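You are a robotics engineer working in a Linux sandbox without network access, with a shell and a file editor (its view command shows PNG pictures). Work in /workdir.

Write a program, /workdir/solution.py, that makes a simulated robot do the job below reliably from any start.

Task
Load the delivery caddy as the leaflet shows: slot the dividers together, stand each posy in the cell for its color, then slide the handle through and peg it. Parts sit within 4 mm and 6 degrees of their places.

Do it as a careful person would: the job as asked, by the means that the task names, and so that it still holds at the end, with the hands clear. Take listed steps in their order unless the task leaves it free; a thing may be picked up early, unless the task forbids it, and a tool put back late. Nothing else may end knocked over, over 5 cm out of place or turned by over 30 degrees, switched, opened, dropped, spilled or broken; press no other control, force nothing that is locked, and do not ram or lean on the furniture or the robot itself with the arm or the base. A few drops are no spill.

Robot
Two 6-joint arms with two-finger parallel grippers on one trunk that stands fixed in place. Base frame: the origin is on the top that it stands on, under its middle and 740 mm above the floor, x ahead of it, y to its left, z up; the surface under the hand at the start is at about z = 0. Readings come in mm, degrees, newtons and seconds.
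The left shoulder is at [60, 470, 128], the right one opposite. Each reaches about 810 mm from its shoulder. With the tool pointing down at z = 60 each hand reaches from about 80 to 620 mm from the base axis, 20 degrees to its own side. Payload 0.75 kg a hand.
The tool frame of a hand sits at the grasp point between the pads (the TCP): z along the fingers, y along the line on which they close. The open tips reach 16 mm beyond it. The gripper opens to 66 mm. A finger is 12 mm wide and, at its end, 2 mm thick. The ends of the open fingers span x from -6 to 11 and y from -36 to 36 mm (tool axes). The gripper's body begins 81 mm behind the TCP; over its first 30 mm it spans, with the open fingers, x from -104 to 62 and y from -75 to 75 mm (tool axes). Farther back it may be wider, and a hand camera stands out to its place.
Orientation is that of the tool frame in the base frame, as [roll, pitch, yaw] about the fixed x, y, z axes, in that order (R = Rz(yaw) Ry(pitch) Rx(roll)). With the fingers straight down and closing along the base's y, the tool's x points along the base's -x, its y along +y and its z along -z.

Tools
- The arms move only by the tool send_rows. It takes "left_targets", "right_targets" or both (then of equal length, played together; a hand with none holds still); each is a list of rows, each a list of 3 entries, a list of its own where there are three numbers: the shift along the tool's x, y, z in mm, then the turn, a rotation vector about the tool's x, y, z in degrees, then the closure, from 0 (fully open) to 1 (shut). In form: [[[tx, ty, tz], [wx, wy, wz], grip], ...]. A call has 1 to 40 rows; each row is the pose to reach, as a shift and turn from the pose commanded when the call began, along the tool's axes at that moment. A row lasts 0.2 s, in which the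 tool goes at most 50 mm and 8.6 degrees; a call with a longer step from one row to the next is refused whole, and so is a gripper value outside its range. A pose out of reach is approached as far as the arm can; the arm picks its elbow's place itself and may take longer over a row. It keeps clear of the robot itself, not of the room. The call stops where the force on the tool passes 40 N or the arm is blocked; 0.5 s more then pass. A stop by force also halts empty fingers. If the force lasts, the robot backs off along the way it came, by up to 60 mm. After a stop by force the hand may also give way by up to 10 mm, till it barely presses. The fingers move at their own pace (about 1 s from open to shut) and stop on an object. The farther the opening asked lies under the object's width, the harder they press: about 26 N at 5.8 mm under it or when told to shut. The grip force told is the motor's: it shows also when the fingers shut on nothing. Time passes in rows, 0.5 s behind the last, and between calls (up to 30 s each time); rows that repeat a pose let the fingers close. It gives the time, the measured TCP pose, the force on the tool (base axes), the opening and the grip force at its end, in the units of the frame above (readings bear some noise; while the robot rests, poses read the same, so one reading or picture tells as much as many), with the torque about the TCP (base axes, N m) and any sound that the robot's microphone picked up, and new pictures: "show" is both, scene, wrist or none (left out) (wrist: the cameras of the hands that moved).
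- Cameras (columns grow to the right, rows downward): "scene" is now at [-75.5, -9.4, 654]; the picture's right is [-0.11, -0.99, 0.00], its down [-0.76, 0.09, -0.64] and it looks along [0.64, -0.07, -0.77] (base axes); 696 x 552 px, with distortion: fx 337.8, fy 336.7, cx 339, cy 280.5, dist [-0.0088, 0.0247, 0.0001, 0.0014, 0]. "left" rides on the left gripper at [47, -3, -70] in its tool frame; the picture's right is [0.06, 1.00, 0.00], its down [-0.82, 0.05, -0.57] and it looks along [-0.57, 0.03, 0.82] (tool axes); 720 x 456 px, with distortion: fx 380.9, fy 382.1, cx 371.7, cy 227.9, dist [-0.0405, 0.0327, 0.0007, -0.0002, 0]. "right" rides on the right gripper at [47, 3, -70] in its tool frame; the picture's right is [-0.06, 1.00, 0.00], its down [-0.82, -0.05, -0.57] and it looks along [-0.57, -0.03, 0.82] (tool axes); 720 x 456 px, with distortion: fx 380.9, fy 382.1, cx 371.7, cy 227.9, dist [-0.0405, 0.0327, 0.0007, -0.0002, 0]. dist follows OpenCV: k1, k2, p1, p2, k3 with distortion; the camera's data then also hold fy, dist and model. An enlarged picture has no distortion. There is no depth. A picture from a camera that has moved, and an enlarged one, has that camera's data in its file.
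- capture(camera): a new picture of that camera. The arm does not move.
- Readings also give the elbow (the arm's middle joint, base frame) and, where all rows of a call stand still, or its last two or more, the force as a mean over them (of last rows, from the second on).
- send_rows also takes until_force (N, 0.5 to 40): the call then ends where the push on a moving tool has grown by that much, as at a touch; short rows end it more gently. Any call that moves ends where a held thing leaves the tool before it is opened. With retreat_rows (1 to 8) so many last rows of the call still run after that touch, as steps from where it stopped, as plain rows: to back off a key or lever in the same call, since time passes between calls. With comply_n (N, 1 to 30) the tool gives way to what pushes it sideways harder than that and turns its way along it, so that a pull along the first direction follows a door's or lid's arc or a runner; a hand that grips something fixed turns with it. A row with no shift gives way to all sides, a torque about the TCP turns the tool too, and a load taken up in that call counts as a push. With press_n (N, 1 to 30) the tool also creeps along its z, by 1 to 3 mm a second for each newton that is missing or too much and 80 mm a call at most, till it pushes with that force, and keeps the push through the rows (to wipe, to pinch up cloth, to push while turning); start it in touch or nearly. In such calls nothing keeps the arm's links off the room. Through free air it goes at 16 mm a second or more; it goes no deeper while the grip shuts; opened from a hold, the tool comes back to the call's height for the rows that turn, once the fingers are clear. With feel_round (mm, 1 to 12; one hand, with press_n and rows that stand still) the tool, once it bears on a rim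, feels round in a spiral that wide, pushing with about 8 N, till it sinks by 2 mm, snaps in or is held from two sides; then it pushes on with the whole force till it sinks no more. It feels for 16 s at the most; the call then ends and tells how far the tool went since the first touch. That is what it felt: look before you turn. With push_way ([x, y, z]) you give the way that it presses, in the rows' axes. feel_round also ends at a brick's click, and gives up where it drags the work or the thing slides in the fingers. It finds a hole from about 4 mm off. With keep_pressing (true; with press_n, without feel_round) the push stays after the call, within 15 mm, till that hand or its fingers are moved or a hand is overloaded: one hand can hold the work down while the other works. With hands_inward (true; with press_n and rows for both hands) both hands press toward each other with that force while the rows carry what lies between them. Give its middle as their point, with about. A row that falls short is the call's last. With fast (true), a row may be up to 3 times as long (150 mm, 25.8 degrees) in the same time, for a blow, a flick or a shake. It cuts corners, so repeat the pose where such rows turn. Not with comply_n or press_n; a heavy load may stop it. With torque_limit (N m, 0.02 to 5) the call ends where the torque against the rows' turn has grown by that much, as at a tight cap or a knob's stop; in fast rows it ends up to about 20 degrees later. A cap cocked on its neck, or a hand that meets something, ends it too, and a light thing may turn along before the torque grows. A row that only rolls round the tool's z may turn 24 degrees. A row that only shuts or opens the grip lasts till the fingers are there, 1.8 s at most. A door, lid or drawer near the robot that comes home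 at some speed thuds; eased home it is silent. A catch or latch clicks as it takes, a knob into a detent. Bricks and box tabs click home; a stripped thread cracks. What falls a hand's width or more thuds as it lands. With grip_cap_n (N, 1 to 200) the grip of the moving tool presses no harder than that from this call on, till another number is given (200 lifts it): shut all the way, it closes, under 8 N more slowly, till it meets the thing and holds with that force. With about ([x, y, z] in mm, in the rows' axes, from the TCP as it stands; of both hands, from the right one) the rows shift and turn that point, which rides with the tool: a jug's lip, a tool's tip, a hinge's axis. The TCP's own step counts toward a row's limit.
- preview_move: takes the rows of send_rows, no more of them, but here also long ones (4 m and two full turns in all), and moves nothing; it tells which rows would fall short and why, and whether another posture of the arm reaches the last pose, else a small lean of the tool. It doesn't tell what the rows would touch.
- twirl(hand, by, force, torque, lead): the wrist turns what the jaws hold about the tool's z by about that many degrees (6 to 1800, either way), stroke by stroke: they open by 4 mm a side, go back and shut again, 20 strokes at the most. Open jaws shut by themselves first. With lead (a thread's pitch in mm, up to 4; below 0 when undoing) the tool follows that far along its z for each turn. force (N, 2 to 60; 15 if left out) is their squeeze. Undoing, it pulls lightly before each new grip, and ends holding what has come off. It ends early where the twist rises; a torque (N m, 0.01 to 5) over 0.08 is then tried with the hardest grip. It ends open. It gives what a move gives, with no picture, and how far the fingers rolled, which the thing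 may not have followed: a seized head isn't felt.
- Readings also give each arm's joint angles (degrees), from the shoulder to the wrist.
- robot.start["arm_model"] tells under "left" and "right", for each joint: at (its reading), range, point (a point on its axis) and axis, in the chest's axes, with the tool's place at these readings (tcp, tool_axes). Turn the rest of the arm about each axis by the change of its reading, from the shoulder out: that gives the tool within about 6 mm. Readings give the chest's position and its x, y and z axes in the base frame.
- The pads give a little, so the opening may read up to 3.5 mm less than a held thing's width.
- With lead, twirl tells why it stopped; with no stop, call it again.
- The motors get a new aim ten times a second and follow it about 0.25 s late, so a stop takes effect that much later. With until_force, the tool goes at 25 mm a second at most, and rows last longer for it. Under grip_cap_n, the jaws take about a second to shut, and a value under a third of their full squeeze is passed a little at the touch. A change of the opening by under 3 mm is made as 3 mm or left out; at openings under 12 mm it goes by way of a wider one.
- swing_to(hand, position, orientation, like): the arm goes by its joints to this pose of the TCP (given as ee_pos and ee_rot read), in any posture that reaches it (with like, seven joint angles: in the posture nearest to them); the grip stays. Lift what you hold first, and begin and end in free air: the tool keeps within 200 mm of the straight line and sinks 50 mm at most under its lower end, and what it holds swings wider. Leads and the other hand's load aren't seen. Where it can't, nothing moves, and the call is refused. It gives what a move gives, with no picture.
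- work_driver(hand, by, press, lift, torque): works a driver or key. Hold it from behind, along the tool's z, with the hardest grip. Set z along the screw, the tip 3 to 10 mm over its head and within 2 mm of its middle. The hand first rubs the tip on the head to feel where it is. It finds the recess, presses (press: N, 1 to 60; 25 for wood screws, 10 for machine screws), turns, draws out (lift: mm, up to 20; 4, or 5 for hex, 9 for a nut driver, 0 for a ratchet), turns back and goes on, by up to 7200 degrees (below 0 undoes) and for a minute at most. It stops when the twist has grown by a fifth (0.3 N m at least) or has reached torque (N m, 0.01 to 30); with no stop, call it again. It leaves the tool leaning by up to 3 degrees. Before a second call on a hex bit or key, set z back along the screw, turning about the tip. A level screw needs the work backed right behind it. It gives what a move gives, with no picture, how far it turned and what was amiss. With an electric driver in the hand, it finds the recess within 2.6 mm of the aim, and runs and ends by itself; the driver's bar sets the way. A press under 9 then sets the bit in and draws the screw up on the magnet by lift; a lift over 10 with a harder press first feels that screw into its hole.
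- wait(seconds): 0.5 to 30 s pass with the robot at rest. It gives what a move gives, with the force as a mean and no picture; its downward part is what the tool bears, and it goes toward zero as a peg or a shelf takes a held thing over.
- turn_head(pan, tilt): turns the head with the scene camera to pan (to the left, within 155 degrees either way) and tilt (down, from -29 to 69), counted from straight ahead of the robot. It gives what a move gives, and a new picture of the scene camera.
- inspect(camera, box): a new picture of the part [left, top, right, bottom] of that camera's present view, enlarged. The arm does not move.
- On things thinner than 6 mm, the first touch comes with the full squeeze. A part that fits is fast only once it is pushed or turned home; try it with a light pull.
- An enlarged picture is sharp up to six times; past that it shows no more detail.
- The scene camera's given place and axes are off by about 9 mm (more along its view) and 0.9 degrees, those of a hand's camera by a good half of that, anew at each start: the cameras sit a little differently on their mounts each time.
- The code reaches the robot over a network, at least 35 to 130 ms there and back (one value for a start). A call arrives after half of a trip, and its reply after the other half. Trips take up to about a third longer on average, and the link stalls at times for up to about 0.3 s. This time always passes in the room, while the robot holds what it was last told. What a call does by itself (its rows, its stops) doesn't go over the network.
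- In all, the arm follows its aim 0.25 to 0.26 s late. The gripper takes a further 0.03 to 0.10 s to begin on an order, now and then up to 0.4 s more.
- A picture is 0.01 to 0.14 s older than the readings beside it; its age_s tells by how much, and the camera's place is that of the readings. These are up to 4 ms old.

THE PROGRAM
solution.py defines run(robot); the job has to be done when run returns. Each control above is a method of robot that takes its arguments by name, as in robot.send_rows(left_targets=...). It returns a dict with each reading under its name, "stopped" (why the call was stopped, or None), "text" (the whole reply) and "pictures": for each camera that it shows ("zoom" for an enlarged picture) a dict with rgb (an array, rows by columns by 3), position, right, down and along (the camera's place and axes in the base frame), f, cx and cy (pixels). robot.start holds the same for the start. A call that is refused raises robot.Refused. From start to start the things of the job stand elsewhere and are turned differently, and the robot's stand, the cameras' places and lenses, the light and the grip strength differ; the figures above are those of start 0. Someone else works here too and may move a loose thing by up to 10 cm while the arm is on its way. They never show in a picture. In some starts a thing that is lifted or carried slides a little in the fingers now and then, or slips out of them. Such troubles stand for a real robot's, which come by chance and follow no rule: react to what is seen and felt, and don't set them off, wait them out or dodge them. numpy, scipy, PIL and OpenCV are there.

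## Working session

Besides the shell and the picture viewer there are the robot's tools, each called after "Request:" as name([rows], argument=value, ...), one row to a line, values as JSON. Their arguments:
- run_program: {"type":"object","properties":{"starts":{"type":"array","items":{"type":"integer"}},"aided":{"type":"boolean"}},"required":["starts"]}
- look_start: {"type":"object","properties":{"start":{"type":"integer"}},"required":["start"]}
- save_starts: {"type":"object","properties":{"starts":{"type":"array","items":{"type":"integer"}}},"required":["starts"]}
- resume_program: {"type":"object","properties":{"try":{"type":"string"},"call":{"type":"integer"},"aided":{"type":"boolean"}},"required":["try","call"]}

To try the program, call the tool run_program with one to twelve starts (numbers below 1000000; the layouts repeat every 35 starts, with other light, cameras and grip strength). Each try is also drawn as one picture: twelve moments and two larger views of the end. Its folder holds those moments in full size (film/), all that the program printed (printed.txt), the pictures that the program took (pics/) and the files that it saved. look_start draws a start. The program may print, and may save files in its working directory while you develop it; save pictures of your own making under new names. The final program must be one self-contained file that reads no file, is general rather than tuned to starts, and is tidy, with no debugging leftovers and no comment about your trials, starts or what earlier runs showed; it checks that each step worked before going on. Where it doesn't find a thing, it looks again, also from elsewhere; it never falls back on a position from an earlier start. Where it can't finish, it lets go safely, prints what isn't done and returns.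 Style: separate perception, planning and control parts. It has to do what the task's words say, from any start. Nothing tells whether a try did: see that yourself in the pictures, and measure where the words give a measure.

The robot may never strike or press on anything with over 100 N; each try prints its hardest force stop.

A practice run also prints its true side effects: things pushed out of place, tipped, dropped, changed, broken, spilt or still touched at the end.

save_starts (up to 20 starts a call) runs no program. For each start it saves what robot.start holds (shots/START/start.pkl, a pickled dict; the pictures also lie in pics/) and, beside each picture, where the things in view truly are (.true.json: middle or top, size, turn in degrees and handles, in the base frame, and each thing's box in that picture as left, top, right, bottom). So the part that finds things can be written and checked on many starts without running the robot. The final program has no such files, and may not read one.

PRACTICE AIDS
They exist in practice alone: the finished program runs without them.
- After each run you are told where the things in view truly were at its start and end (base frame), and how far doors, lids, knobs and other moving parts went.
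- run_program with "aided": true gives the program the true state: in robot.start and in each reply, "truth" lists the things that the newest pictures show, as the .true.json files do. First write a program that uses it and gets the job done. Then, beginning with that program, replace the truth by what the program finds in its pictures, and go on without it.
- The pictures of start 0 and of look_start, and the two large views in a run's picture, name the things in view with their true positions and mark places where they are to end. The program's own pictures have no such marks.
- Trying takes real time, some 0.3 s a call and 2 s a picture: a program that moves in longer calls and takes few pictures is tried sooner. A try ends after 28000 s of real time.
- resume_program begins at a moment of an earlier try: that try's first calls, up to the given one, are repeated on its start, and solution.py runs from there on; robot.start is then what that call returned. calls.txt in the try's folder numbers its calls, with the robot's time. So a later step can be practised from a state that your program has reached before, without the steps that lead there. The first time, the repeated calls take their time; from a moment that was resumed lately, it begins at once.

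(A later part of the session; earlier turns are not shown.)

```bash
cd /workdir/dev; cat src/h_control.py
```

```text
# ======================================================================================
# Control
# ======================================================================================
class Stopped(Setback):
    """The robot ended a call early."""


class Arm:
    """Drives one arm along joint paths, allowing for the friction and the sag of its joints."""

    ROW_SHIFT, ROW_TURN, ROWS = 49.0, 8.5, 40
    BEARING = 20.0              # a force, in newtons, that is more than the joints' friction

    def __init__(self, rig, hand):
        self.rig, self.hand = rig, hand
        self.command = self.read_pose()
        self.model = ArmModel(hand, inv(self.command) @ told_pose(rig.robot.start["pictures"][hand]))
        self.closure = 0.0
        self.load = np.zeros(6)         # lasting part of the command's offset, per joint
        self.wander = np.zeros(6)       # passing part
        self.held, self.hold = None, None   # the thing in the fingers and its pose in the tool's frame
        self.taken_from = None          # the pose in which that thing rested
        self.stops = []                 # joint readings at which the arm did not get on
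        self.in_step = False            # whether self.command is known to be the robot's own

    def read_pose(self):
        pose = shift(self.rig.readings[self.hand + "_ee_pos"])
        pose[:3, :3] = Rotation.from_euler("xyz", self.rig.readings[self.hand + "_ee_rot"], degrees=True).as_matrix()
        return pose

    @property
    def q(self):
        coarse = np.delete(self.rig.readings[self.hand + "_joint angles"], 2)
        fine = self.model.solve(self.read_pose())
        return 0.7 * fine + 0.3 * coarse if np.all(np.abs(fine - coarse) < 1) else coarse

    @property
    def pose(self):
        return self.model.tool(self.q)

    @property
    def opening(self):
        return self.rig.readings[self.hand + "_opening"]

    def parts(self):
        return self.model.parts(self.q, self.opening)

    def send(self, commands, **options):
        """Plays commanded poses as rows, dividing steps that are too long for one."""
        poses = []
        for before, after in zip([self.command] + list(commands), commands):
            step = twist_of(inv(before) @ after)
            n = int(max(norm(step[:3]) / self.ROW_SHIFT, norm(step[3:]) / self.ROW_TURN)) + 1
            poses += list(between(before, after, np.arange(1, n + 1) / n))
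        for first in range(0, len(poses), self.ROWS):
            part = np.array(poses[first:first + self.ROWS])
            rows = [[t[:3].tolist(), t[3:].tolist(), self.closure] for t in twist_of(inv(self.command) @ part).round(4)]
            reply = self.rig.call("send_rows", **{self.hand + "_targets": rows}, **options)
            self.command = part[-1]
            stopped = reply["stopped"] or ("out of reach" if "out of reach" in reply["text"] else None)
            if stopped:
                self.command, self.in_step = self.model.chain(self.q + self.model.friction(self.q)[0])[2], False
            if self.held and self.opening < 1.2:
                thing, self.held = self.held, None
                thing.pose = None
                raise Stopped(f"the {thing} slipped out of the {self.hand} hand")
            if stopped:
                self.stops.append(self.q)
                raise Stopped(f"the {self.hand} arm stopped: {stopped}")

    def resynchronise(self):
        """Gives the arm an absolute command where it is; only in free air."""
        self.command = self.model.chain(self.q + self.model.friction(self.q)[0])[2]
        self.rig.call("swing_to", hand=self.hand, position=self.command[:3, 3].tolist(),
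                      orientation=Rotation.from_matrix(self.command[:3, :3]).as_euler("xyz", degrees=True).tolist(),
                      like=list(self.rig.readings[self.hand + "_joint angles"]))
        self.in_step = True

    def follow(self, path, rest=0, learn=True):
        """Moves through joint readings, one a row. Each joint is commanded at the edge of its
        friction band on the side that it goes to; what is left over at the end is learnt."""
        start, path = self.q, np.atleast_2d(path)
        if np.isnan(path).any():
            raise Setback(f"a pose is out of the {self.hand} arm's reach")
        way = np.clip(np.diff(np.vstack([start, path]), axis=0) / 0.04, -1, 1)
        middle, half = self.model.friction(path)
        wander = np.outer(0.88 ** np.arange(1, len(path) + 1), self.wander)
        commands = list(self.model.chain(path + middle + way * half + self.load + wander)[2])
        self.wander = wander[-1]
        self.send(commands + commands[-1:] * rest)
        if learn:
            short = np.clip(path[-1] - self.q, -1.5, 1.5)
            self.wander = self.wander + 0.7 * short
            self.load = np.clip(self.load + 0.08 * short, -0.6, 0.6)

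    def travel(self, legs):
        """Goes along the legs of a route, easing into and out of each."""
        rows = []
        for leg in legs:
            tools = self.model.tool(leg)
            steps = twist_of(inv(tools[:-1]) @ tools[1:])
            pace = np.maximum(norm(steps[:, :3], axis=1) / 38, norm(steps[:, 3:], axis=1) / 7.5) * (1.3 if self.held else 1)
            done = np.r_[0, np.cumsum(pace + 1e-9)]
            speed = np.convolve(np.ones(int(done[-1]) + 1), (0.25, 0.4, 0.25, 0.08, 0.02))
            rows += list(np.array([np.interp(np.cumsum(speed) / speed.sum() * done[-1], done, q) for q in leg.T]).T)
        self.follow(rows)

    def glide(self, pose, step=12.0, spin=5.0, rest=0, learn=True):
        """Moves the tool straight to the pose; slowly near the shoulder, where the arm is stiff."""
        gap = twist_of(inv(self.pose) @ pose)
        step = min(step, max(2.5, (norm(pose[:2, 3] - self.model.shoulder[:2]) / 85) ** 2))
        n = int(max(norm(gap[:3]) / step, norm(gap[3:]) / spin)) + 1
        self.follow(self.model.joints(between(self.pose, pose, np.arange(1, n + 1) / n)), rest, learn)

    def settle(self, pose, tolerance, points, tries):
        """Corrects till the points of the tool's frame are within the tolerance of where the pose
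        has them, or till the hand bears on something."""
        for _ in range(tries):
            off = np.abs(apply(self.pose, points) - apply(pose, points)).max()
            if off <= tolerance and norm(turn_of(inv(self.pose) @ pose)) < 1.2:
                return
            self.glide(pose)
            if norm(self.rig.readings[self.hand + "_wrist_force"]) > self.BEARING:
                return

    def wiggle(self, pose, way, radius):
        """Circles round the pose, across the way, so that what the hand pushes can find its opening."""
        across = np.linalg.svd([way])[2][1:]
        angles, radii = np.arange(17) * np.pi / 4, radius * np.interp(np.arange(17), (0, 5, 14, 16), (0.4, 1, 1, 0))
        offsets = radii[:, None] * np.c_[np.cos(angles), np.sin(angles)] @ across
        self.follow(self.model.joints(np.array([shift(offset) @ pose for offset in offsets])), learn=False)

    def rest(self):
        self.send([self.command])

    def open_on_the_way(self, opening):
        self.closure = float(np.clip(1 - opening / FULL_OPENING, 0, 1))

    def set_opening(self, opening, **options):
        self.open_on_the_way(opening)
        self.send([self.command] * 2, **options)


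class Rig:
    """The robot: its latest readings, its arms and its cameras."""

    def __init__(self, robot):
        self.robot, self.readings = robot, robot.start
        self.arms = {hand: Arm(self, hand) for hand in HANDS}
        self.scene_mount = np.eye(4)
        self.lenses = {name: View(p, told_pose(p)) for name, p in robot.start["pictures"].items()}

    def call(self, name, **arguments):
        try:
            reply = getattr(self.robot, name)(**arguments)
        except self.robot.Refused as refusal:
            raise Setback(f"the robot refused: {refusal}") from refusal
        if "left_ee_pos" in reply:
            self.readings = reply
            for arm in self.arms.values():
                if arm.held:
                    arm.held.pose = arm.pose @ arm.hold
        return reply

    def held(self):
        return [arm.held for arm in self.arms.values() if arm.held]

    def other(self, arm):
        return next(a for a in self.arms.values() if a is not arm)

    def place_view(self, camera, view):
        """Gives the view its true pose and marks what the robot hides in it."""
        if camera == "scene":
            view.pose = view.told @ self.scene_mount
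        else:
            model = self.arms[camera].model
            view.pose = model.tool(model.joints_of_picture(view.told)) @ model.camera
        return view

    def fixtures(self):
        return [Thing("pole", np.eye(4), shape=CAMERA_POLE)] + [arm.model.foot() for arm in self.arms.values()]

    def mask_robot(self, view):
        for part in self.fixtures() + [p for arm in self.arms.values() for p in arm.parts()]:
            distance = max(norm(part.position - view.eye), 60)
            bears_camera = part.kind == "hand" and distance < 120
            for piece in [] if bears_camera else part.shape.pieces:
                view.cover(apply(part.pose, piece), (1.5 if distance < 150 else 3) * view.focal[0] / distance, view.blind)
        return view

    def lens(self, camera, q=None):
        """A view that tells where the camera sees things now, or would with its arm at these joints."""
        lens, arm = self.lenses[camera], self.arms.get(camera)
        lens.pose = arm.model.tool(arm.q if q is None else q) @ arm.model.camera if arm else lens.told @ self.scene_mount
        return lens

    def look(self, camera, points=None, border=12.0):
        """A picture from the camera; with points, enlarged to them and a border (mm) round them."""
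        lens = self.lens(camera)
        picture = None
        if points is not None and lens.depth(points).min() > 20:
            pixels, rim = lens.project(points), border * lens.focal[0] / lens.depth(points).mean()
            low, high = np.clip(pixels.min(0) - rim, 0, lens.size), np.clip(pixels.max(0) + rim, 0, lens.size)
            part = max(((high - low) / lens.size).max(), 1 / 6 if camera == "scene" else 1 / 3)
            if part < 0.85:
                low = np.clip((low + high - part * lens.size) / 2, 0, (1 - part) * lens.size)
                box = np.rint(np.r_[low, low + part * lens.size]).astype(int).tolist()
                picture = self.call("inspect", camera=camera, box=box)["pictures"]["zoom"]
        if picture is None:
            picture = self.call("capture", camera=camera)["pictures"][camera]
        return self.mask_robot(self.place_view(camera, View(picture, None)))

    def panorama(self, columns=3, rows=2):
        """One sharp view of the whole working area, joined from enlarged pictures."""
        lens = self.lens("scene")
        area = lens.project([(x, y, z) for x, reach, z in ((-40, 380, 0), (130, 600, 0), (700, 600, 200)) for y in (reach, -reach)])
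        low, high = np.clip(area.min(0), 0, lens.size), np.clip(area.max(0), 0, lens.size)
        tile = lens.size * ((high - low) / (columns, rows) / lens.size).max() * 1.06
        corners = itertools.product(np.linspace(low[0], high[0] - tile[0], columns), np.linspace(low[1], high[1] - tile[1], rows))
        pictures = [self.call("inspect", camera="scene", box=np.rint(np.r_[c, c + tile]).astype(int).tolist())["pictures"]["zoom"]
                    for c in corners]
        f = 900.0
        cx, cy = (lens.centre - low - 4) * f / lens.focal
        size = ((high - low - 8) * f / lens.focal).astype(int)
        rgb = np.zeros((*size[::-1], 3), np.uint8)
        for p in pictures:
            k = f / p["f"]
            warp = np.array([[k, 0, cx - 0.5 - k * (p["cx"] - 0.5)], [0, k, cy - 0.5 - k * (p["cy"] - 0.5)]])
            part = cv2.warpAffine(np.asarray(p["rgb"]), warp, size, flags=cv2.INTER_CUBIC, borderMode=cv2.BORDER_REPLICATE)
            inside = cv2.warpAffine(np.ones(np.shape(p["rgb"])[:2], np.uint8), warp, size, flags=cv2.INTER_NEAREST) > 0
            shared = inside & rgb.any(2)
            gain = (rgb[shared].sum(0) + 1.0) / (part[shared].sum(0) + 1.0)
            rgb[inside] = np.clip(part[inside] * gain + 0.5, 0, 255)
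        return self.mask_robot(self.place_view("scene", View({**pictures[0], "rgb": rgb, "f": f, "cx": cx, "cy": cy}, None)))

    def aim_head(self, pan, tilt):
        picture = self.call("turn_head", pan=pan, tilt=tilt)["pictures"]["scene"]
        self.lenses["scene"] = View(picture, told_pose(picture))
```

```bash
cd /workdir/dev; cat src/g_plan.py
```

```text
# ======================================================================================
# Planning: how each part can be held and how it goes in
# ======================================================================================
STANDOFF = 55.0                 # how far behind a grasp the open hand stops to look

Grips = namedtuple("Grips", "poses widths prices symmetries force lift")
Stage = namedtuple("Stage", "pose look tolerance")
Offers = namedtuple("Offers", "prices postures")    # of holding a thing, for each symmetry and grip
Pick = namedtuple("Pick", "arm grip width")
Insert = namedtuple("Insert", "arm stages")
Lay = namedtuple("Lay", "arm pose")
HandOver = namedtuple("HandOver", "arm pose pick")


def grip(point, lean, overhang, roll=0.0):
    """The tool's pose in a thing's frame, the fingertips reaching past the point by the overhang."""
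    return shift(point) @ turn(X * roll) @ pointing(0, lean) @ shift(-PAD_X, 0, overhang - 16)


def grips_from(entries, symmetries, force, lift):
    """From (pose, width, price) entries; lift is how far the thing is first raised straight up."""
    return Grips(*(np.array(column) for column in zip(*entries)), symmetries, force, lift)


def divider_grips(places):
    upright = [(grip((x, 0, 34), lean, 8), 4, abs(x) / 100 + (lean / 60) ** 2)
               for x in places for lean in range(-30, 61, 15)]
    flat = [(grip((x, 0, 22), lean, 0.5, roll), DIVIDER_HEIGHT, 3 + abs(x) / 100 + abs(lean) / 20)
            for x in places for lean in (0, 20) for roll in (90, -90)]
    return grips_from(upright + flat, rotations(2, [0, 180]), 200, 50)


GRIPS = {
    "long divider": divider_grips((-84, -42, -21, 21, 42, 84)),
    "short divider": divider_grips((-36, -24, 24, 36)),
    "posy": grips_from([(grip((0, 0, 68), lean, 8), 28, price) for lean, price in
                        ((0, 1.0), (45, 0), (55, 0), (65, 0.1), (80, 0.3))], rotations(2, range(0, 360, 10)), 20, 50),
    "bar": grips_from([(grip((x, 0, 0), lean, 5), 18, (lean / 60) ** 2) for x in (153, -153) for lean in range(-30, 46, 15)],
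                      np.array([turn(180 * axis) for axis in (0 * X, X, Y, Z)]), 200, 35),
    "peg": grips_from([(grip((0, 0, 11), side * lean, 4), 16, 0.2 * (side < 0)) for lean in range(50, 131, 10) for side in (1, -1)]
                      + [(grip((0, 0, -3), 0, 4, roll), SHANK + 20, 4) for roll in (90, -90)], rotations(2, range(0, 360, 10)), 20, 22),
    "peg block": grips_from([(turn(Z * yaw) @ grip((x, 0, 27), lean, 5), 34, 0) for yaw in (0, 180)
                             for x in (-30, 0, 30) for lean in range(-30, 61, 15)], rotations(2, [0]), 20, 35),
}


def ways_in(step, handle):
    """The alternative ways to a step's seat: stages of the thing's pose in the caddy's frame. At
    some the cameras look; at those with a tolerance it hangs free and is brought that close."""
    def stage(*offset, look=False, tolerance=None, spin=(0, 0, 0)):
        return Stage(step.seat @ shift(offset) @ turn(spin), look, tolerance)

    if step.kind == "long divider":     # lowered askew past the posts, then swung in above the ribs
        return [[stage(0, 0, 72, spin=Z * skew), stage(0, 0, 52, spin=Z * skew * 0.7, tolerance=1.2),
                 stage(0, 0, 51, look=True, tolerance=1.4), stage(0, 0, 35), stage(0, 0, 22, look=True), stage(0, 0, -0.5)]
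                for skew in (20, -20)]
    if step.kind == "short divider":    # one corner dips in and feels for its wall, then the other follows
        return [[stage(3 * s, 0, 66, spin=dip), stage(3 * s, 0, 57, spin=dip, tolerance=1.2), stage(2.5 * s, 0, 49, spin=dip),
                 stage(0.3 * s, 0, 47.5, spin=dip, tolerance=1.1), stage(-2 * s, 0, 44, spin=dip),
                 stage(-2 * s, 0, 35, spin=dip / 5), stage(0, 0, 30, look=True), stage(0, 0, 14), stage(0, 0, -0.5)]
                for s, dip in ((1, -5 * Y), (-1, 5 * Y))]
    if step.kind == "posy":
        return [[stage(0, 0, 72), stage(0, 0, 52, tolerance=1.5), stage(0, 0, 36),
                 stage(0, 0, 4.5, look=True, tolerance=1.2), stage(0, 0, -0.5)]]
    if step.kind == "bar":
        return [[stage(s * 326, 0, 0), stage(s * 309, 0, 0, tolerance=1.6), stage(s * 292, 0, 0),
                 stage(s * 280, 0, 0, look=True), stage(s * 200, 0, 0), stage(s * 130, 0, 0), stage(s * 60, 0, 0, look=True),
                 stage(s * 47, 0, 0, tolerance=1.8), stage(s * 30, 0, 0), stage(s * 18, 0, 0, look=True),
                 stage(0, 0, 0, tolerance=1.5)] for s in (1, -1)]
    side = np.sign(step.seat[0, 3])
    x, y, z = handle[:3, 3] + PEG_HOLE * side * np.sign(handle[0, 0]) * handle[:3, 0] + 9 * Z - step.seat[:3, 3]
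    return [[stage(x + side * 6, y, z + 46), stage(x, y, z + 31, tolerance=1.1), stage(x, y, z + 15, look=True),
             stage(0, y, z)]]


# ======================================================================================
# Planning: postures, clearance, routes and the next move
# ======================================================================================
def strain(q):
    """How awkward postures are: 0 for easy ones, infinite where the arm must not go."""
    least, low = np.array([[-70, -70, 27, -160, 12, -165], [-40, -25, 50, -100, 30, -135]])
    high, most = np.array([[110, 55, 138, 100, 100, 135], [140, 66, 162, 160, 117, 165]])
    beyond = np.maximum((low - q) / (low - least), (q - high) / (most - high)).clip(0, None)
    return np.where((beyond <= 1).all(-1), 2 * (beyond ** 2).sum(-1), np.inf)


def hand_balls(opening):
    """Centres, for each opening given, and radii of the balls that stand for a hand."""
    balls = np.vstack([FINGERS[1].balls, FINGERS[-1].balls, HAND_BODY.balls])
    sides = np.repeat([0.5, -0.5, 0], [len(FINGERS[1].balls)] * 2 + [len(HAND_BODY.balls)])
    return balls[:, :3] + np.multiply.outer(opening, np.outer(sides, Y)), balls[:, 3]


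def clearance(centres, radii, obstacles, enough=25.0):
    """The least gap between each set of balls and the obstacles, counted up to what is enough."""
    radii = np.broadcast_to(radii, centres.shape[:-1])
    gaps, reach = np.full(radii.shape, enough), radii[..., None] + enough
    low, high = (centres - reach).reshape(-1, 3).min(0), (centres + reach).reshape(-1, 3).max(0)
    for thing in obstacles:
        shape = thing.shape
        box = apply(thing.pose, cuboid(*np.c_[shape.low, shape.high].ravel()))
        if (box.max(0) > low).all() and (box.min(0) < high).all():
            local = (centres - thing.position) @ thing.pose[:3, :3]
            near = ((local > shape.low - reach) & (local < shape.high + reach)).all(-1)
            gaps[near] = np.minimum(gaps[near], shape.distance(local[near]) - radii[near])
    return gaps.min(-1)


class Planner:
    """Chooses arms, grips and routes in the scene as it was last seen."""

    DETOUR = 3.0                # the price of setting a thing down or handing it over on the way
    SLIP = 0.12                 # how far a carried thing may swing in the fingers, in radians
    ROOM = np.array([18.0, 20.0, 140.0])    # kept in transit from things, from clutter and from the table

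    def __init__(self, rig, scene):
        self.rig, self.scene, self.random = rig, scene, np.random.default_rng(0)

    def obstacles(self, but=None):
        return self.rig.fixtures() + [thing for thing in self.scene.things if thing is not but]

    def gaps(self, arm, q, opening, obstacles, load=None):
        """Gaps of the arm at these joints to the obstacles, to unknown clutter and to the table."""
        upper, fore, tool = (arm.model.base @ link for link in arm.model.chain(q + arm.model.errors[:6]))
        centres, radii = hand_balls(opening)
        own = clearance(apply(arm.model.chain(q)[2], centres), radii, [Thing("no go", np.eye(4), shape=NO_GO)])
        if load:
            carried = apply(arm.hold, load.shape.balls[:, :3])
            swollen = load.shape.balls[:, 3] + self.SLIP * norm(carried, axis=1)
            upper_arm = Thing("upper arm", np.eye(4), shape=UPPER_ARM_BODY)
            own = np.minimum(own, clearance(apply(inv(upper) @ tool, carried), swollen, [upper_arm]))
            centres, radii = np.vstack([centres, carried]), np.r_[radii, swollen]
        centres = np.concatenate([apply(tool, centres), apply(fore, FOREARM_BODY.balls[:, :3])], axis=-2)
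        radii = np.r_[radii, FOREARM_BODY.balls[:, 3]]
        return np.stack([np.minimum(clearance(centres, radii, obstacles), own),
                         (self.scene.clutter.distance(centres) - radii).min(-1), (centres[..., 2] - radii).min(-1)], -1)

    def offers(self, arm, thing, poses, grips, widths):
        """What it costs to take the thing through the poses, the open hand coming or going at the last."""
        carried = np.array(poses) @ (GRIPS[thing.kind].symmetries[:, None] @ grips)[:, :, None]
        backed = carried[:, :, -1:] @ np.array([shift(-f * STANDOFF * Z) for f in (0.33, 0.66, 1)])
        paths = np.concatenate([carried, backed], axis=2)
        q, slant = arm.model.joints(paths), np.abs(paths[..., -1, 2, 1])
        prices = (strain(q) + sum(4 * np.exp(-(norm(q - stop, axis=-1) / 25) ** 2) for stop in arm.stops)).max(-1) + 8 * slant
        fit = np.isfinite(prices) & (np.ptp(q, axis=-2).max(-1) < 100) & ((paths @ [0, 0, -100, 1])[..., 2].min(-1) > 50)
        fit &= slant < 0.6 + paths[..., -1, 2, 3] / 800
        prices[~fit] = np.inf
        if fit.any():
            opening = np.broadcast_to(open_for(widths), fit.shape)[fit][:, None]
            things, clutter, table = self.gaps(arm, q[fit], opening, self.obstacles(but=thing)).min(1).T
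            crowding = 4 * np.exp(-things.clip(-3, None) / 3) + (10 - clutter).clip(0, None) / 8
            prices[fit] += np.where((things > -2) & (table > -1), crowding + 6 * (things < 0.5), np.inf)
        return Offers(prices, np.nan_to_num(q[:, :, 0]))

    def rest_offers(self, arm, thing, pose, grips, widths):
        return self.offers(arm, thing, [shift(GRIPS[thing.kind].lift * Z) @ pose, pose], grips, widths)

    def way_offers(self, arm, thing, ways, grips, widths):
        """The offers of all the ways, one after the other."""
        offers = [self.offers(arm, thing, [self.scene.caddy.pose @ stage.pose for stage in way[:-1:2] + way[-1:]], grips, widths)
                  for way in ways]
        return Offers(*(np.vstack(column) for column in zip(*offers)))

    def free_spots(self, thing):
        """Poses in which the thing can rest on bare table between the arms, well spread."""
        rest = LOOKS[thing.kind].rests[0]
        yaws = [0] if thing.kind == "posy" else range(0, 360, 45)
        places = np.array(list(itertools.product(range(100, 480, 15), range(-240, 241, 15))))
        poses = np.array([[flat_pose(x, y, yaw) @ rest for yaw in yaws] for x, y in places])
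        centres, radii = apply(poses, thing.shape.balls[:, :3]), thing.shape.balls[:, 3]
        room = np.minimum(clearance(centres, radii, self.obstacles(but=thing), 40.0),
                          (self.scene.clutter.distance(centres) - radii).min(-1))
        merit, chosen = room.max(1) - 0.1 * np.abs(places[:, 1]) - 0.05 * np.abs(places[:, 0] - 180), []
        for i in np.argsort(-merit):
            if len(chosen) < (10 if thing.kind == "posy" else 4) and all(norm(places[i] - places[j]) > 70 for j in chosen):
                chosen.append(i)
        return poses[chosen][room[chosen] > 12]

    def next_move(self, thing, ways, directly=True):
        """The price of bringing the thing to the end of one of the ways, and the first move of that."""
        grips, arms = GRIPS[thing.kind], list(self.rig.arms.values())
        holder = next((arm for arm in arms if arm.held is thing), None)
        if holder:
            poses, widths = inv(holder.hold)[None], np.array([holder.opening])
            starts = {holder: Offers(np.zeros((1, 1)), holder.q[None, None])}
        else:
            poses, widths = grips.poses, grips.widths
            starts = self.pickups(thing, thing.pose, arms)
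        options = [(np.inf, None, None)]
        for arm, start in starts.items() if directly else ():
            price, (s, e, g) = cheapest_carry(start, self.way_offers(arm, thing, ways, poses, widths))
            way, symmetry = ways[e // len(grips.symmetries)], grips.symmetries[e % len(grips.symmetries)]
            options.append((price, (s, g), Insert(arm, [stage._replace(pose=stage.pose @ symmetry) for stage in way])))
        if starts and min(option[0] for option in options) > min(s.prices.min() for s in starts.values()) + self.DETOUR:
            ends = {arm: self.way_offers(arm, thing, ways, grips.poses, grips.widths) for arm in arms}
            detours = self.hand_overs if "divider" in thing.kind else self.stopovers
            if any(np.isfinite(end.prices).any() for end in ends.values()):
                options += detours(thing, starts, poses, widths, ends)
        price, index, move = min(options, key=lambda option: option[0])
        if move and not holder:
            move = Pick(move.arm, grips.symmetries[index[0]] @ poses[index[1]], widths[index[1]])
        return price, move

    def pickups(self, thing, pose, arms):
        """The offers of those arms that can take the thing from a resting pose."""
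        grips = GRIPS[thing.kind]
        offers = {arm: self.rest_offers(arm, thing, pose, grips.poses, grips.widths) for arm in arms}
        return {arm: Offers(o.prices + grips.prices, o.postures) for arm, o in offers.items() if np.isfinite(o.prices).any()}

    def busy_parts(self, thing, move):
        """The arm's parts and the thing, at each of the poses between which the move takes place."""
        model, hold = move.arm.model, inv(move.grip) if isinstance(move, Pick) else move.arm.hold
        if isinstance(move, Insert):
            poses = [self.scene.caddy.pose @ move.stages[i].pose for i in (0, -1)]
        else:
            poses = [shift(z * Z) @ (thing if isinstance(move, Pick) else move).pose for z in (0, 60)]
        return [part for pose in poses for part in
                [Thing(thing.kind, pose)] + model.parts(model.joints(pose @ inv(hold)), FULL_OPENING) if np.isfinite(part.pose).all()]

    def stopovers(self, thing, starts, poses, widths, ends):
        """Options of setting the thing down where it can be taken anew."""
        able = [arm for arm, end in ends.items() if np.isfinite(end.prices).any()]
        for spot in self.free_spots(thing):
            onward = min([20.0] + [cheapest_carry(again, ends[arm])[0] for arm, again in self.pickups(thing, spot, able).items()])
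            for arm, start in starts.items():
                price, (s, e, g) = cheapest_carry(start, self.rest_offers(arm, thing, spot, poses, widths))
                yield price + onward + self.DETOUR, (s, g), Lay(arm, spot @ GRIPS[thing.kind].symmetries[e])

    def hand_overs(self, thing, starts, poses, widths, ends):
        """Options of passing the thing to the other hand, high above the table."""
        grips = GRIPS[thing.kind]
        for (giver, start), yaw, roll in itertools.product(starts.items(), range(0, 180, 30), (0, 60, -60)):
            taker, station = self.rig.other(giver), flat_pose(240, 0, yaw, 260) @ turn(X * roll)
            given = self.offers(giver, thing, [station], poses, widths).prices + start.prices.min(0)
            taken = (self.offers(taker, thing, [station], grips.poses, grips.widths).prices
                     + np.minimum(ends[taker].prices.min(0), 20) + grips.prices)
            totals = given[:, :, None, None] + taken
            for index in np.argsort(totals, axis=None)[:min(150, np.isfinite(totals).sum())]:
                s, g, t, h = np.unravel_index(index, totals.shape)
                first, second = grips.symmetries[s] @ poses[g], grips.symmetries[t] @ grips.poses[h]
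                centres, radii = hand_balls(open_for(grips.widths[h]))
                if clearance(apply(second, centres), radii, hand_parts(first, open_for(widths[g]))) > 12:
                    pick = Pick(taker, inv(grips.symmetries[s]) @ second, grips.widths[h])
                    yield (totals[s, g, t, h] + self.DETOUR, (start.prices[:, g].argmin(), g),
                           HandOver(giver, station @ grips.symmetries[s], pick))
                    break

    def pick_price(self, thing):
        return min([np.inf] + [offers.prices.min() for offers in self.pickups(thing, thing.pose, self.rig.arms.values()).values()])

    def room_for(self, peg, block):
        """The moves, if any are needed, that shift the peg block a little so that the peg can be taken."""
        grips, home, balls = GRIPS[block.kind], block.pose, block.shape.balls
        options = [(self.pick_price(peg), ())]
        starts = self.pickups(block, home, self.rig.arms.values()) if options[0][0] > 2 * self.DETOUR else {}
        for (arm, start), offset, spin in itertools.product(starts.items(), circle(42, 0, 24), (-18, 0, 18)):
            spot = shift(offset) @ home @ turn(Z * spin)
            if clearance(apply(spot, balls[:, :3]), balls[:, 3], self.obstacles(but=block)) > 4:
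                price, (_, _, g) = cheapest_carry(start, self.rest_offers(arm, block, spot, grips.poses, grips.widths))
                block.pose = spot
                options.append((price + self.pick_price(peg) + self.DETOUR, (Pick(arm, grips.poses[g], grips.widths[g]), Lay(arm, spot))))
                block.pose = home
        return min(options, key=lambda option: option[0])[1]

    def viewpoints(self, arm, target, distances, yaws=(-180, 180), leans=(-20, 45), spins=(-150, 150)):
        """Postures, well clear of everything, in which the hand's camera sees the target past the fingers."""
        sight = unit([-0.33, 0, 0.94])
        yaw, lean, spin, distance = np.random.default_rng(0).uniform(*zip(yaws, leans, spins, distances), (1000, 4)).T
        poses = pointing(yaw, lean) @ np.array([turn(sight * angle) for angle in spin])
        poses[:, :3, 3] = target - np.einsum("nij,nj->ni", poses[:, :3, :3], arm.model.camera[:3, 3] + np.outer(distance, sight))
        q = arm.model.joints(poses)
        q = q[strain(q) < 0.5]
        return q[(self.gaps(arm, q, FULL_OPENING, self.obstacles()) >= (25, 30, 200)).all(1)] if len(q) else q

    def lookout(self, arm, busy):
        """A posture on the arm's own side from which its camera sees the caddy, well away from
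        the other arm and the busy parts."""
        target, busy = self.scene.caddy.position.round(-1) + 80 * Z, [*busy, *self.rig.other(arm).parts()]
        q = self.viewpoints(arm, target, (430, 540), np.sort(np.multiply((-45, -100), arm.model.side)), (15, 42), (0, 0))
        centres, radii = hand_balls(FULL_OPENING)
        aside = (arm.model.tool(q)[:, :3, 3] - target) * (1, arm.model.side, 1)
        q = q[np.argsort(strain(q) + norm(aside - (-150, 310, 220), axis=1) / 100)]
        return next((joints for joints in q if clearance(apply(arm.model.tool(joints), centres), radii, busy, 99.0) > 80),
                    arm.model.joints(arm.model.parked))

    def searching_postures(self):
        """Arms and postures that show the table from near by, first where the scene camera can't see it."""
        places = lattice(range(60, 661, 20), range(-480, 621, 20), [8])
        places = places[self.scene.clutter.distance(places + 120 * Z) > 0]
        places = places[clearance(places[:, None], 0.0, self.obstacles()) > 5]
        interest = np.where(self.rig.lens("scene").shows(places, self.obstacles()), 1.0, 8.0)
        nearby = norm(places[:, None] - places, axis=2) < 150
        for _ in range(10):
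            middle = np.argmax(nearby @ interest)
            options = []
            for arm in self.rig.arms.values():
                for q in self.viewpoints(arm, places[middle], (320, 430))[:12]:
                    lens = self.rig.lens(arm.hand, q)
                    options.append((lens.shows(places, self.obstacles()) & (norm(places - lens.eye, axis=1) < 480), arm, q))
            interest[nearby[middle]] *= 0.6
            if options:
                shown, arm, q = max(options, key=lambda option: interest @ option[0])
                interest[shown] *= 0.05
                yield arm, q

    def leg(self, arm, a, b):
        """Joint readings from a to b, a thing in the hand staying as high and as upright as at the ends."""
        fractions = np.linspace(0, 1, int(np.abs((b - a) * [1, 1, 1, 0.5, 0.5, 0.5]).max() / 1.2) + 3)
        q = a + np.outer(fractions, b - a)
        if arm.held and arm.held.kind != "peg":
            poses = arm.model.tool(q)
            poses[:, 2, 3] = np.linspace(poses[0, 2, 3], poses[-1, 2, 3], len(q))
            up = (poses @ arm.hold)[:, :3, 2]
            wanted = unit(up[0] + np.outer(fractions, up[-1] - up[0]))
            swing = unit(np.cross(up, wanted)) * np.arccos((up * wanted).sum(1).clip(-1, 1))[:, None]
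            poses[:, :3, :3] = Rotation.from_rotvec(swing).as_matrix() @ poses[:, :3, :3]
            q = arm.model.joints(poses)
        return q

    def route(self, arm, goal):
        """Legs from where the arm is to the goal's joint readings, by a lazily checked roadmap."""
        ends = np.array([arm.q, goal])
        if np.isnan(ends).any():
            raise Setback(f"a pose is out of the {arm.hand} arm's reach")
        obstacles = self.obstacles(but=arm.held) + self.rig.other(arm).parts()
        opening = max(arm.opening, FULL_OPENING * (1 - arm.closure))
        end_gaps, end_places = self.gaps(arm, ends, opening, obstacles, arm.held), arm.model.tool(ends)[:, :3, 3]
        steepest = max(120, ends[:, 4].max() + 1)

        def clear(q, care):
            if np.isnan(q).any() or np.abs(np.diff(q, axis=0)).max() > 12 or not 8 < q[:, 4].min() <= q[:, 4].max() < steepest:
                return False
            away = norm(arm.model.tool(q)[:, None, :3, 3] - end_places, axis=2)[..., None]
            needed = np.minimum((end_gaps - 2 + away * [0.08, 0.1, 0.6] * care).min(1), self.ROOM * care)
            return all((self.gaps(arm, q[::n], opening, obstacles, arm.held) >= needed[::n]).all() for n in (7, 1))

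        along = arm.model.tool(np.nan_to_num(self.leg(arm, *ends)))
        anchors = along[np.linspace(0, len(along) - 1, 5).astype(int)]
        anchors[:, :3, 3] = 0
        anchors = list(zip(np.linspace(*end_places, 5), anchors))
        sway = (0, 0, 30) if arm.held and arm.held.kind == "posy" else (18, 18, 25)
        for care, scattered, stride in ((1.0, 8, 1000), (1.0, 30, 60), (0.7, 50, 30), (0.4, 80, 20)):
            lifts = [shift(place + z * Z) @ pose for place, pose in anchors for z in (40, 80, 130, 190)]
            lifts += [shift(place) @ pose @ shift(-70 * Z) for place, pose in anchors]
            lifts += [shift(place + self.random.uniform((-150, -120, 20), (80, 120, 270))) @ turn(self.random.normal(0, sway)) @ pose
                      for place, pose in anchors * scattered]
            nodes = arm.model.joints(np.array(lifts))
            nodes = nodes[np.isfinite(strain(nodes))]
            nodes = np.vstack([ends] + [q for q in nodes if clear(np.array([q, q]), care)])
            lengths = norm((nodes[:, None] - nodes) * [1, 1, 1, 0.5, 0.5, 0.4], axis=2)
            lengths, legs = 12 + lengths + lengths ** 2 / stride, {}
            for _ in range(100 + 5 * scattered):
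                reached, before = dijkstra(lengths, indices=0, return_predecessors=True)
                if np.isinf(reached[1]):
                    break
                hops, node = [], 1
                while node:
                    hops, node = [(before[node], node)] + hops, before[node]
                for i, j in [hop for hop in hops if hop not in legs]:
                    legs[i, j] = self.leg(arm, nodes[i], nodes[j])
                    if not clear(legs[i, j], care):
                        lengths[i, j] = lengths[j, i] = np.inf
                        break
                else:
                    return [legs[hop] for hop in hops]
        raise Setback(f"there is no clear route for the {arm.hand} arm")


def open_for(width):
    """The opening with which the fingers come to a grip of that width, and leave it."""
    return np.interp(width, (4, 16, 18, 28, 46), (21, 29, 35, 51, 62))


def cheapest_carry(start, end):
    """The least price of carrying a thing from one set of offers to another, much turning being
    dear; and the index of its start, of its end and of its grip."""
    def windings(q):
        return np.stack([q[..., 5] + 0.8 * q[..., 3] - q[..., 0], 0.8 * q[..., 3]], -1) / 160

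    prices = start.prices[:, None] + end.prices + ((windings(start.postures)[:, None] - windings(end.postures)) ** 2).sum(-1)
    return prices.min(), np.unravel_index(prices.argmin(), prices.shape)
```

```bash
cd /workdir/dev; cat src/f_scene.py src/b_kit.py; cat ev.py
```

```text
# ======================================================================================
# Perception: keeping the picture of the scene up to date
# ======================================================================================
class Astray(Setback):
    """A thing is not where it was last seen."""


class Scene:
    """What is known about the things on the table."""

    def __init__(self, rig):
        self.rig, self.caddy, self.clutter, self.surveyed = rig, Thing("caddy"), Clutter(), False
        rack, self.peg_block = Thing("rack"), Thing("peg block")
        self.kit = [self.caddy, rack, self.peg_block, Thing("bar"), Thing("peg"), Thing("peg")]
        self.kit += [Thing("posy", colour=colour) for colour in BACK_ROW + FRONT_ROW]
        self.kit += [Thing(kind, carrier=rack, seat=seat) for kind, seat in PACKING]

    @property
    def things(self):
        return [t for t in self.kit if t.pose is not None]

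    def lost(self):
        return [t for t in self.kit if t.pose is None]

    def others(self, thing):
        return [t for t in self.things if t is not thing]

    def riders(self, carrier):
        return [t for t in self.kit if t.carrier is carrier]

    def on_table(self):
        return [t for t in self.things if t.carrier is None and t not in self.rig.held()]

    def spare(self, step):
        return [t for t in self.things if (t.kind, t.colour) == (step.kind, step.colour) and t.carrier is not self.caddy]

    def move(self, thing, pose):
        """Notes a new pose, or None for an unknown one, for the thing and all that sits in it."""
        thing.pose = pose
        for rider in self.riders(thing):
            rider.pose = None if pose is None else pose @ rider.seat

    def loaded_shape(self, thing):
        parts = [(np.eye(4), thing.shape)] + [(rider.seat, rider.shape) for rider in self.riders(thing)]
        if len(parts) == 1:
            return thing.shape
        return Shape(np.vstack([apply(seat, shape.edges) for seat, shape in parts]),
                     [apply(seat, piece) for seat, shape in parts for piece in shape.pieces], thing.shape.blocks, spacing=4.0)

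    def level(self, view):
        """Corrects the scene camera's mount so that the caddy stands flat on the table."""
        guesses = Search(view).guesses("caddy", None, np.eye(4), [], 6)
        fit = max((locate([view], self.caddy.shape, pose, (9, 9, 9, 1, 1, 3)) for pose in guesses),
                  key=lambda f: f.merit, default=Fit(None))
        if fit.good():
            close = self.rig.look("scene", apply(fit.pose, self.caddy.shape.corners))
            fit = locate([close], self.caddy.shape, fit.pose, (6, 6, 6, 1, 1, 1))
        if not fit.good(0.75):
            raise Astray("the caddy is not in sight")
        self.move(self.caddy, flat_pose(*fit.pose[:2, 3], heading(fit.pose[:, 0])))
        self.rig.scene_mount = inv(view.told) @ self.caddy.pose @ inv(fit.pose) @ view.pose
        self.rig.place_view("scene", view)

    def update(self, views, anew=False):
        """Forgets the things whose colours (or anew, whose edges) are missing from the views, and
        looks in them for all that have no known place."""
        searches = [Search(view) for view in views]
        for thing in self.on_table():
            seen = [search.colour_match(thing, self.others(thing)) for search in searches if search.resolves(thing.pose)]
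            matches = [match for share, match in seen if share > (0.3 if self.riders(thing) else 0.7)]
            if matches and max(matches) < 0.25:
                self.move(thing, None)
            elif matches and anew:
                fit = locate(views, thing.shape, thing.pose, LOOKS[thing.kind].spread, self.others(thing))
                self.move(thing, fit.pose if fit.merit > LOOKS[thing.kind].quality else None)
        for kind in 2 * list(LOOKS):        # what is found in the first round explains what it hides
            lost = [t for t in self.lost() if t.kind == kind and t.carrier is None]
            colours, rests = dict.fromkeys(t.colour for t in lost), LOOKS[kind].rests[:1 + self.surveyed]
            rated = [pair for search in searches if lost
                     for pair in search.finds(kind, self.loaded_shape(lost[0]), colours, rests, self.things)]
            for _, found in sorted(rated, key=lambda pair: -pair[0]):
                thing = next((t for t in lost if t.colour == found.colour and t.pose is None), None)
                if thing and not any(overlap(found, other) for other in self.things):
                    self.move(thing, found.pose)

    def survey(self):
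        """Takes in the whole table; the arms have to be out of the way."""
        view = self.rig.panorama()
        if not self.surveyed:
            self.level(view)
        self.update([view], anew=self.surveyed)
        self.clutter.carve(view, self.things)
        self.surveyed = True

    def glance(self):
        """Checks by their colours that the things in sight are still in their places."""
        search = Search(self.rig.look("scene"))
        for thing in self.on_table():
            share, match = search.colour_match(thing, self.others(thing))
            if share > 0.7 and match < 0.15:
                raise Astray(f"the {thing} has been moved")

    def find(self, views, thing, spread, pivot=None, quality=0.6, scales=(1, 3)):
        """Fits the thing near where it should be, and if that fails, farther around."""
        fits = []
        for scale in scales:
            fits.append(locate(views, thing.shape, thing.pose, np.multiply(spread, scale), self.others(thing), pivot))
            if fits[-1].good(quality + 0.15):
                break
        fit = max(fits, key=lambda f: f.merit)
        if not fit.good(quality):
            raise Astray(f"the {thing} is not where it was expected")
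        self.move(thing, fit.pose)

    def check_before_grasp(self, arm, thing):
        """Measures a thing anew, from the hand that is about to take it."""
        views = [self.rig.look(arm.hand, thing.corners), self.rig.look("scene", thing.corners, 60)]
        spin, quality = (5, 0.46) if isinstance(thing.shape, TurnedShape) else (1, 0.6)
        try:
            self.find(views, thing, (3, 3, 1, 0.3, 0.3, spin), quality=quality)
        except Astray:
            self.move(thing.carrier or thing, None)
            raise
        with suppress(Astray):      # the hand's own camera has the last word
            self.find(views[:1], thing, (1, 1, 1, 0.2, 0.2, spin / 3), scales=(1,))

    def check_caddy(self, view=None):
        """Measures the caddy anew, and tells how far it has moved."""
        before = self.caddy.corners
        self.find([view or self.rig.look("scene", before)], self.caddy, (2.5, 2.5, 0, 0, 0, 0.8), quality=0.62)
        return norm(self.caddy.corners - before, axis=1).max()

    def caddy_views(self, things):
        """Pictures of the caddy and the things. The caddy is found anew, and each camera set by it."""
        corners = np.vstack([t.corners for t in [self.caddy] + things])
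        views = [self.rig.look(camera, corners) for camera in ("scene",) + HANDS]
        self.check_caddy(views[0])
        for view in views[1:]:
            fit = camera_from_caddy(view, self.caddy, (1, 1, 1, 0.3, 0.3, 0.3), self.others(self.caddy))
            if fit.good(0.6, 80):
                view.pose = fit.pose
        return views

    def check_in_hand(self, arm):
        """Measures anew how the thing sits in the fingers, against the caddy."""
        views = self.caddy_views([arm.held])
        self.find(views, arm.held, (2, 1.5, 2, 1.5, 3, 1), arm.pose @ shift(PAD_X, 0, 9), 0.5, (1, 3, 6))
        arm.hold = inv(arm.pose) @ arm.held.pose

    def check_seat(self, views, thing, step):
        """Measures a thing that was let go in the caddy, and tells whether it sits in its place."""
        try:
            self.find(views, thing, (1.5, 1.5, 1.5, 1, 1, 1), quality=0.5)
        except Astray:
            thing.carrier = thing.pose = None
            return False
        thing.seat = inv(self.caddy.pose) @ thing.pose
        off = inv(step.seat) @ thing.seat
        middle = (thing.shape.low + thing.shape.high) / 2
        axes = [2] if isinstance(thing.shape, TurnedShape) else [0, 2]
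        seated = norm(apply(off, middle) - middle) < 3.5 and np.abs(off[axes, axes]).min() > np.cos(np.radians(5))
        thing.carrier = self.caddy if seated else None
        return seated


def overlap(thing, other):
    inner = np.vstack([points for _, weight, points in LOOKS[thing.kind].marks if weight > 0])
    return other.shape.distance(apply(inv(other.pose) @ thing.pose, inner)).min() < 0


# ======================================================================================
# The kit. The caddy's frame has x along it to the robot's right and y across it, away.
# ======================================================================================
FLOOR = 10.0                    # top of the caddy's floor
RIM = 57.0                      # top of its long walls
POST_INNER, POST_OUTER, POST_TOP = 126.0, 136.0, 174.0
PITCH = 63.0                    # from one short divider to the next
ROW = 31.5                      # from the long divider to the middle of a cell
HANDLE_HEIGHT = 152.0
DIVIDER_HEIGHT = 44.0
BAR_HALF, PEG_HOLE = 168.0, 146.0
SHANK = 26.0
POSY_HEIGHT = 124.0


def caddy_shape():
    edges, pieces, blocks = [], [cuboid(-136, 136, -70, 70, 0, FLOOR)], [block(-136, 136, -70, 70, 0, FLOOR)]
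    outline = [(70, 2), (70, RIM), (20, 77), (20, 168), (14, POST_TOP)]
    eye = 9.75
    low, high = HANDLE_HEIGHT - eye, HANDLE_HEIGHT + eye
    for s in (1, -1):
        a, b = s * POST_INNER, s * POST_OUTER
        edges += prism_edges(prism(mirrored(outline), 0, a, b)) + prism_edges(cuboid(a, b, -eye, eye, low, high))
        pieces += [prism(mirrored(outline[:3]), 0, a, b), prism(mirrored([(20, high)] + outline[3:]), 0, a, b),
                   cuboid(a, b, -20, 20, 50, low), cuboid(a, b, eye, 20, 50, 168), cuboid(a, b, -eye, -20, 50, 168),
                   cuboid(-136, 136, s * 62, s * 70, 0, RIM - 0.5)]
        edges += [((-126, s * y, z), (126, s * y, z)) for y, z in ((70, 2), (70, RIM - 0.5), (62, RIM - 0.5), (62, FLOOR))]
        edges += [((a, -62, FLOOR), (a, 62, FLOOR))] + [((a, y, FLOOR), (a, y, RIM)) for y in (62, -62)]
        blocks += [block(a, b, -20, 20, 0, POST_TOP), block(a, b, -70, 70, 0, 66), block(a, b, -45, 45, 0, 77),
                   block(-136, 136, s * 62, s * 70, 0, RIM)]
    return Shape(edges, pieces, blocks)


def divider_shape(half, notches, up):
    """Its frame is in the middle of the lower edge, x along it. Notches open upward or downward."""
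    notched = [(x + dx, z) for x in notches
               for dx, z in ((-4.6, 44), (-2.6, 40), (-2.6, 22), (2.6, 22), (2.6, 40), (4.6, 44))]
    outline = [(x, z if up else 44 - z) for x, z in [(half, 0), (-half, 0), (-half, 44)] + notched + [(half, 44)]]
    cuts = [-half - 2.6] + list(notches) + [half + 2.6]
    pieces = [cuboid(a + 2.6, b - 2.6, -2, 2, 0, 44) for a, b in zip(cuts, cuts[1:])]
    pieces.append(cuboid(-half, half, -2, 2, 0 if up else 44, 22))
    balls = [(x, 0, z, 2) for x in np.linspace(2 - half, half - 2, int(half / 6)) for z in (2, 22, 42)]
    return Shape(prism_edges(prism(outline, 1, -2, 2)), pieces, [block(-half, half, -2, 2, 0, 44)], balls, 2.0)


def bar_shape():
    """Its frame is in its middle, x along it, z along the peg holes."""
    body, tips = (prism(mirrored([(r, -r), (r, r)]), 0, -x, x) for r, x in ((9, BAR_HALF - 9), (6, BAR_HALF)))
    edges = prism_edges(body)[8:] + prism_edges(tips)[:8] + list(zip(body, tips))
    for x, z in itertools.product((PEG_HOLE, -PEG_HOLE), (9, -9)):
        edges += ring_edges(circle(5.3, z) + x * X)
    balls = [(x, y, z, 3) for x in np.linspace(-165, 165, 25) for y in (6, -6) for z in (6, -6)]
    return Shape(edges, [np.vstack([body, tips])], [block(-BAR_HALF, BAR_HALF, -9, 9, -9, 9)], balls)


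def peg_shape():
    """Its frame is under the head; the shank points along -z."""
    head, shank = [(8, 0), (8, 20)], [(2, -SHANK), (4, 6 - SHANK), (4, 0)]
    return TurnedShape([(0, -SHANK), *shank, *head, (0, 20)], head, [head, shank],
                       [drum(8, 0, 20), drum(4, -SHANK, 0)],
                       [(0, 0, 12, 8), (0, 0, 8, 8), (0, 0, -6, 4), (0, 0, -14, 4), (0, 0, -22, 4)], 1.0)


def posy_shape():
    """Its frame is under the vase."""
    body, neck = [(24, 0), (26, 2), (26, 42), (14, 59)], [(14, 59), (14, 75)]
    lip, rose = [(14, 75), (16, 80)], [(14, 80), (21, 100), (22, 114), (15, POSY_HEIGHT)]
    balls = [(0, 0, 27, 26), (0, 0, 66, 16), (0, 0, 103, 21)] + [(*p, 8) for z in (8, 37) for p in circle(18, z, 10)]
    return TurnedShape([(0, 0), *body, *lip, (0, 80)], lip[1:], [body, neck, lip, rose],
                       [drum(26, 0, 46), drum(19, 0, 54), drum(16, 0, 88), globe(21, 104)], balls, 2.0)


def rack_shape():
    """Its frame is on the table under its middle, x along the grooves."""
    rails = [(38.6, 49.5), (2.6, 33.4), (-33.4, -2.6), (-49.5, -38.6)]
    boxes = [(-135, 135, a, b, 6, 16) for a, b in rails] + [(-135, 135, -49.5, 49.5, 0, 6)]
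    pieces = [cuboid(*box) for box in boxes]
    return Shape([e for p in pieces for e in prism_edges(p)], pieces, [block(*box) for box in boxes], spacing=5.0)


def peg_block_shape():
    box = (-45, 45, -17, 17, 0, 34)
    holes = [edge for x in (24, -24) for edge in ring_edges(circle(5, 34, 12) + x * X)]
    return Shape(prism_edges(cuboid(*box)) + holes, [cuboid(*box)], [block(*box)], fill(box, 5, 25))


SHAPES = {"caddy": caddy_shape(), "long divider": divider_shape(125.5, (-PITCH, 0, PITCH), True),
          "short divider": divider_shape(61.5, (0,), False), "bar": bar_shape(), "peg": peg_shape(),
          "posy": posy_shape(), "rack": rack_shape(), "peg block": peg_block_shape()}
PACKING = [("long divider", shift(0, 36, 6))] + [("short divider", shift(x, y, 6)) for x, y in ((-75, 0), (75, 0), (0, -36))]

BACK_ROW = ("yellow", "pink", "white", "purple")        # from left to right, as on the leaflet
FRONT_ROW = ("pink", "white", "purple", "yellow")

Step = namedtuple("Step", "name kind colour seat")
HANDLE = Step("the handle", "bar", None, shift(0, 0, HANDLE_HEIGHT))
STEPS = (
    [Step("the long divider", "long divider", None, shift(0, 0, FLOOR))]
    + [Step(f"the {name} short divider", "short divider", None, flat_pose(x, 0, 90, FLOOR))
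       for name, x in (("right", PITCH), ("middle", 0), ("left", -PITCH))]
    + [Step(f"the {colours[i]} posy of the {name} row", "posy", colours[i], shift((i - 1.5) * PITCH, y, FLOOR))
       for name, colours, y in (("back", BACK_ROW, ROW), ("front", FRONT_ROW, -ROW)) for i in (0, 1, 3, 2)]
    + [HANDLE]
    + [Step(f"the {name} peg", "peg", None, shift(x, 0, HANDLE_HEIGHT + 8.3))
       for name, x in (("left", -PEG_HOLE), ("right", PEG_HOLE))])


class Thing:
    """Something on the table or in a hand, with the pose in which it was last seen, if any."""

    def __init__(self, kind, pose=None, colour=None, shape=None, carrier=None, seat=None):
        self.kind, self.pose, self.colour = kind, pose, colour
        self.shape = shape or SHAPES[kind]
        self.carrier, self.seat = carrier, seat     # the rack or caddy that it sits in, and its pose there

    @property
    def position(self):
        return self.pose[:3, 3]

    @property
    def corners(self):
        return apply(self.pose, self.shape.corners)

    def __str__(self):
        return f"{self.colour} {self.kind}" if self.colour else self.kind
"""summary of runs: python3 ev.py PATTERN"""
import sys,glob,re
for f in sorted(glob.glob(f'/workdir/runs/{sys.argv[1]}/out.txt')):
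    L=open(f).read().split('\n'); print('##',f.split('/')[3],L[-3][:40],L[-2]); step='';n=0
    for i,l in enumerate(L):
        if l.startswith('=='): step=l[7:].split(' t ')[0]
        m=re.match(r'\s+find (.*) q(\S+) n(\d+) d \[(.*?)\]',l)
        odd=m and (max(abs(float(x)) for x in m[4].split())>5 or float(m[2])<.6)
        if odd or re.search('Setback|WIGGLE|!!|NOT FOUND|Error|Giving',l) or re.search(r"update.*moved \[\(",l):
            n+=1
            if n<int(sys.argv[2] if len(sys.argv)>2 else 14): print(f'  {i+1} [{step[:22]}]',re.sub(r'\s+',' ',l.strip())[:130])
```

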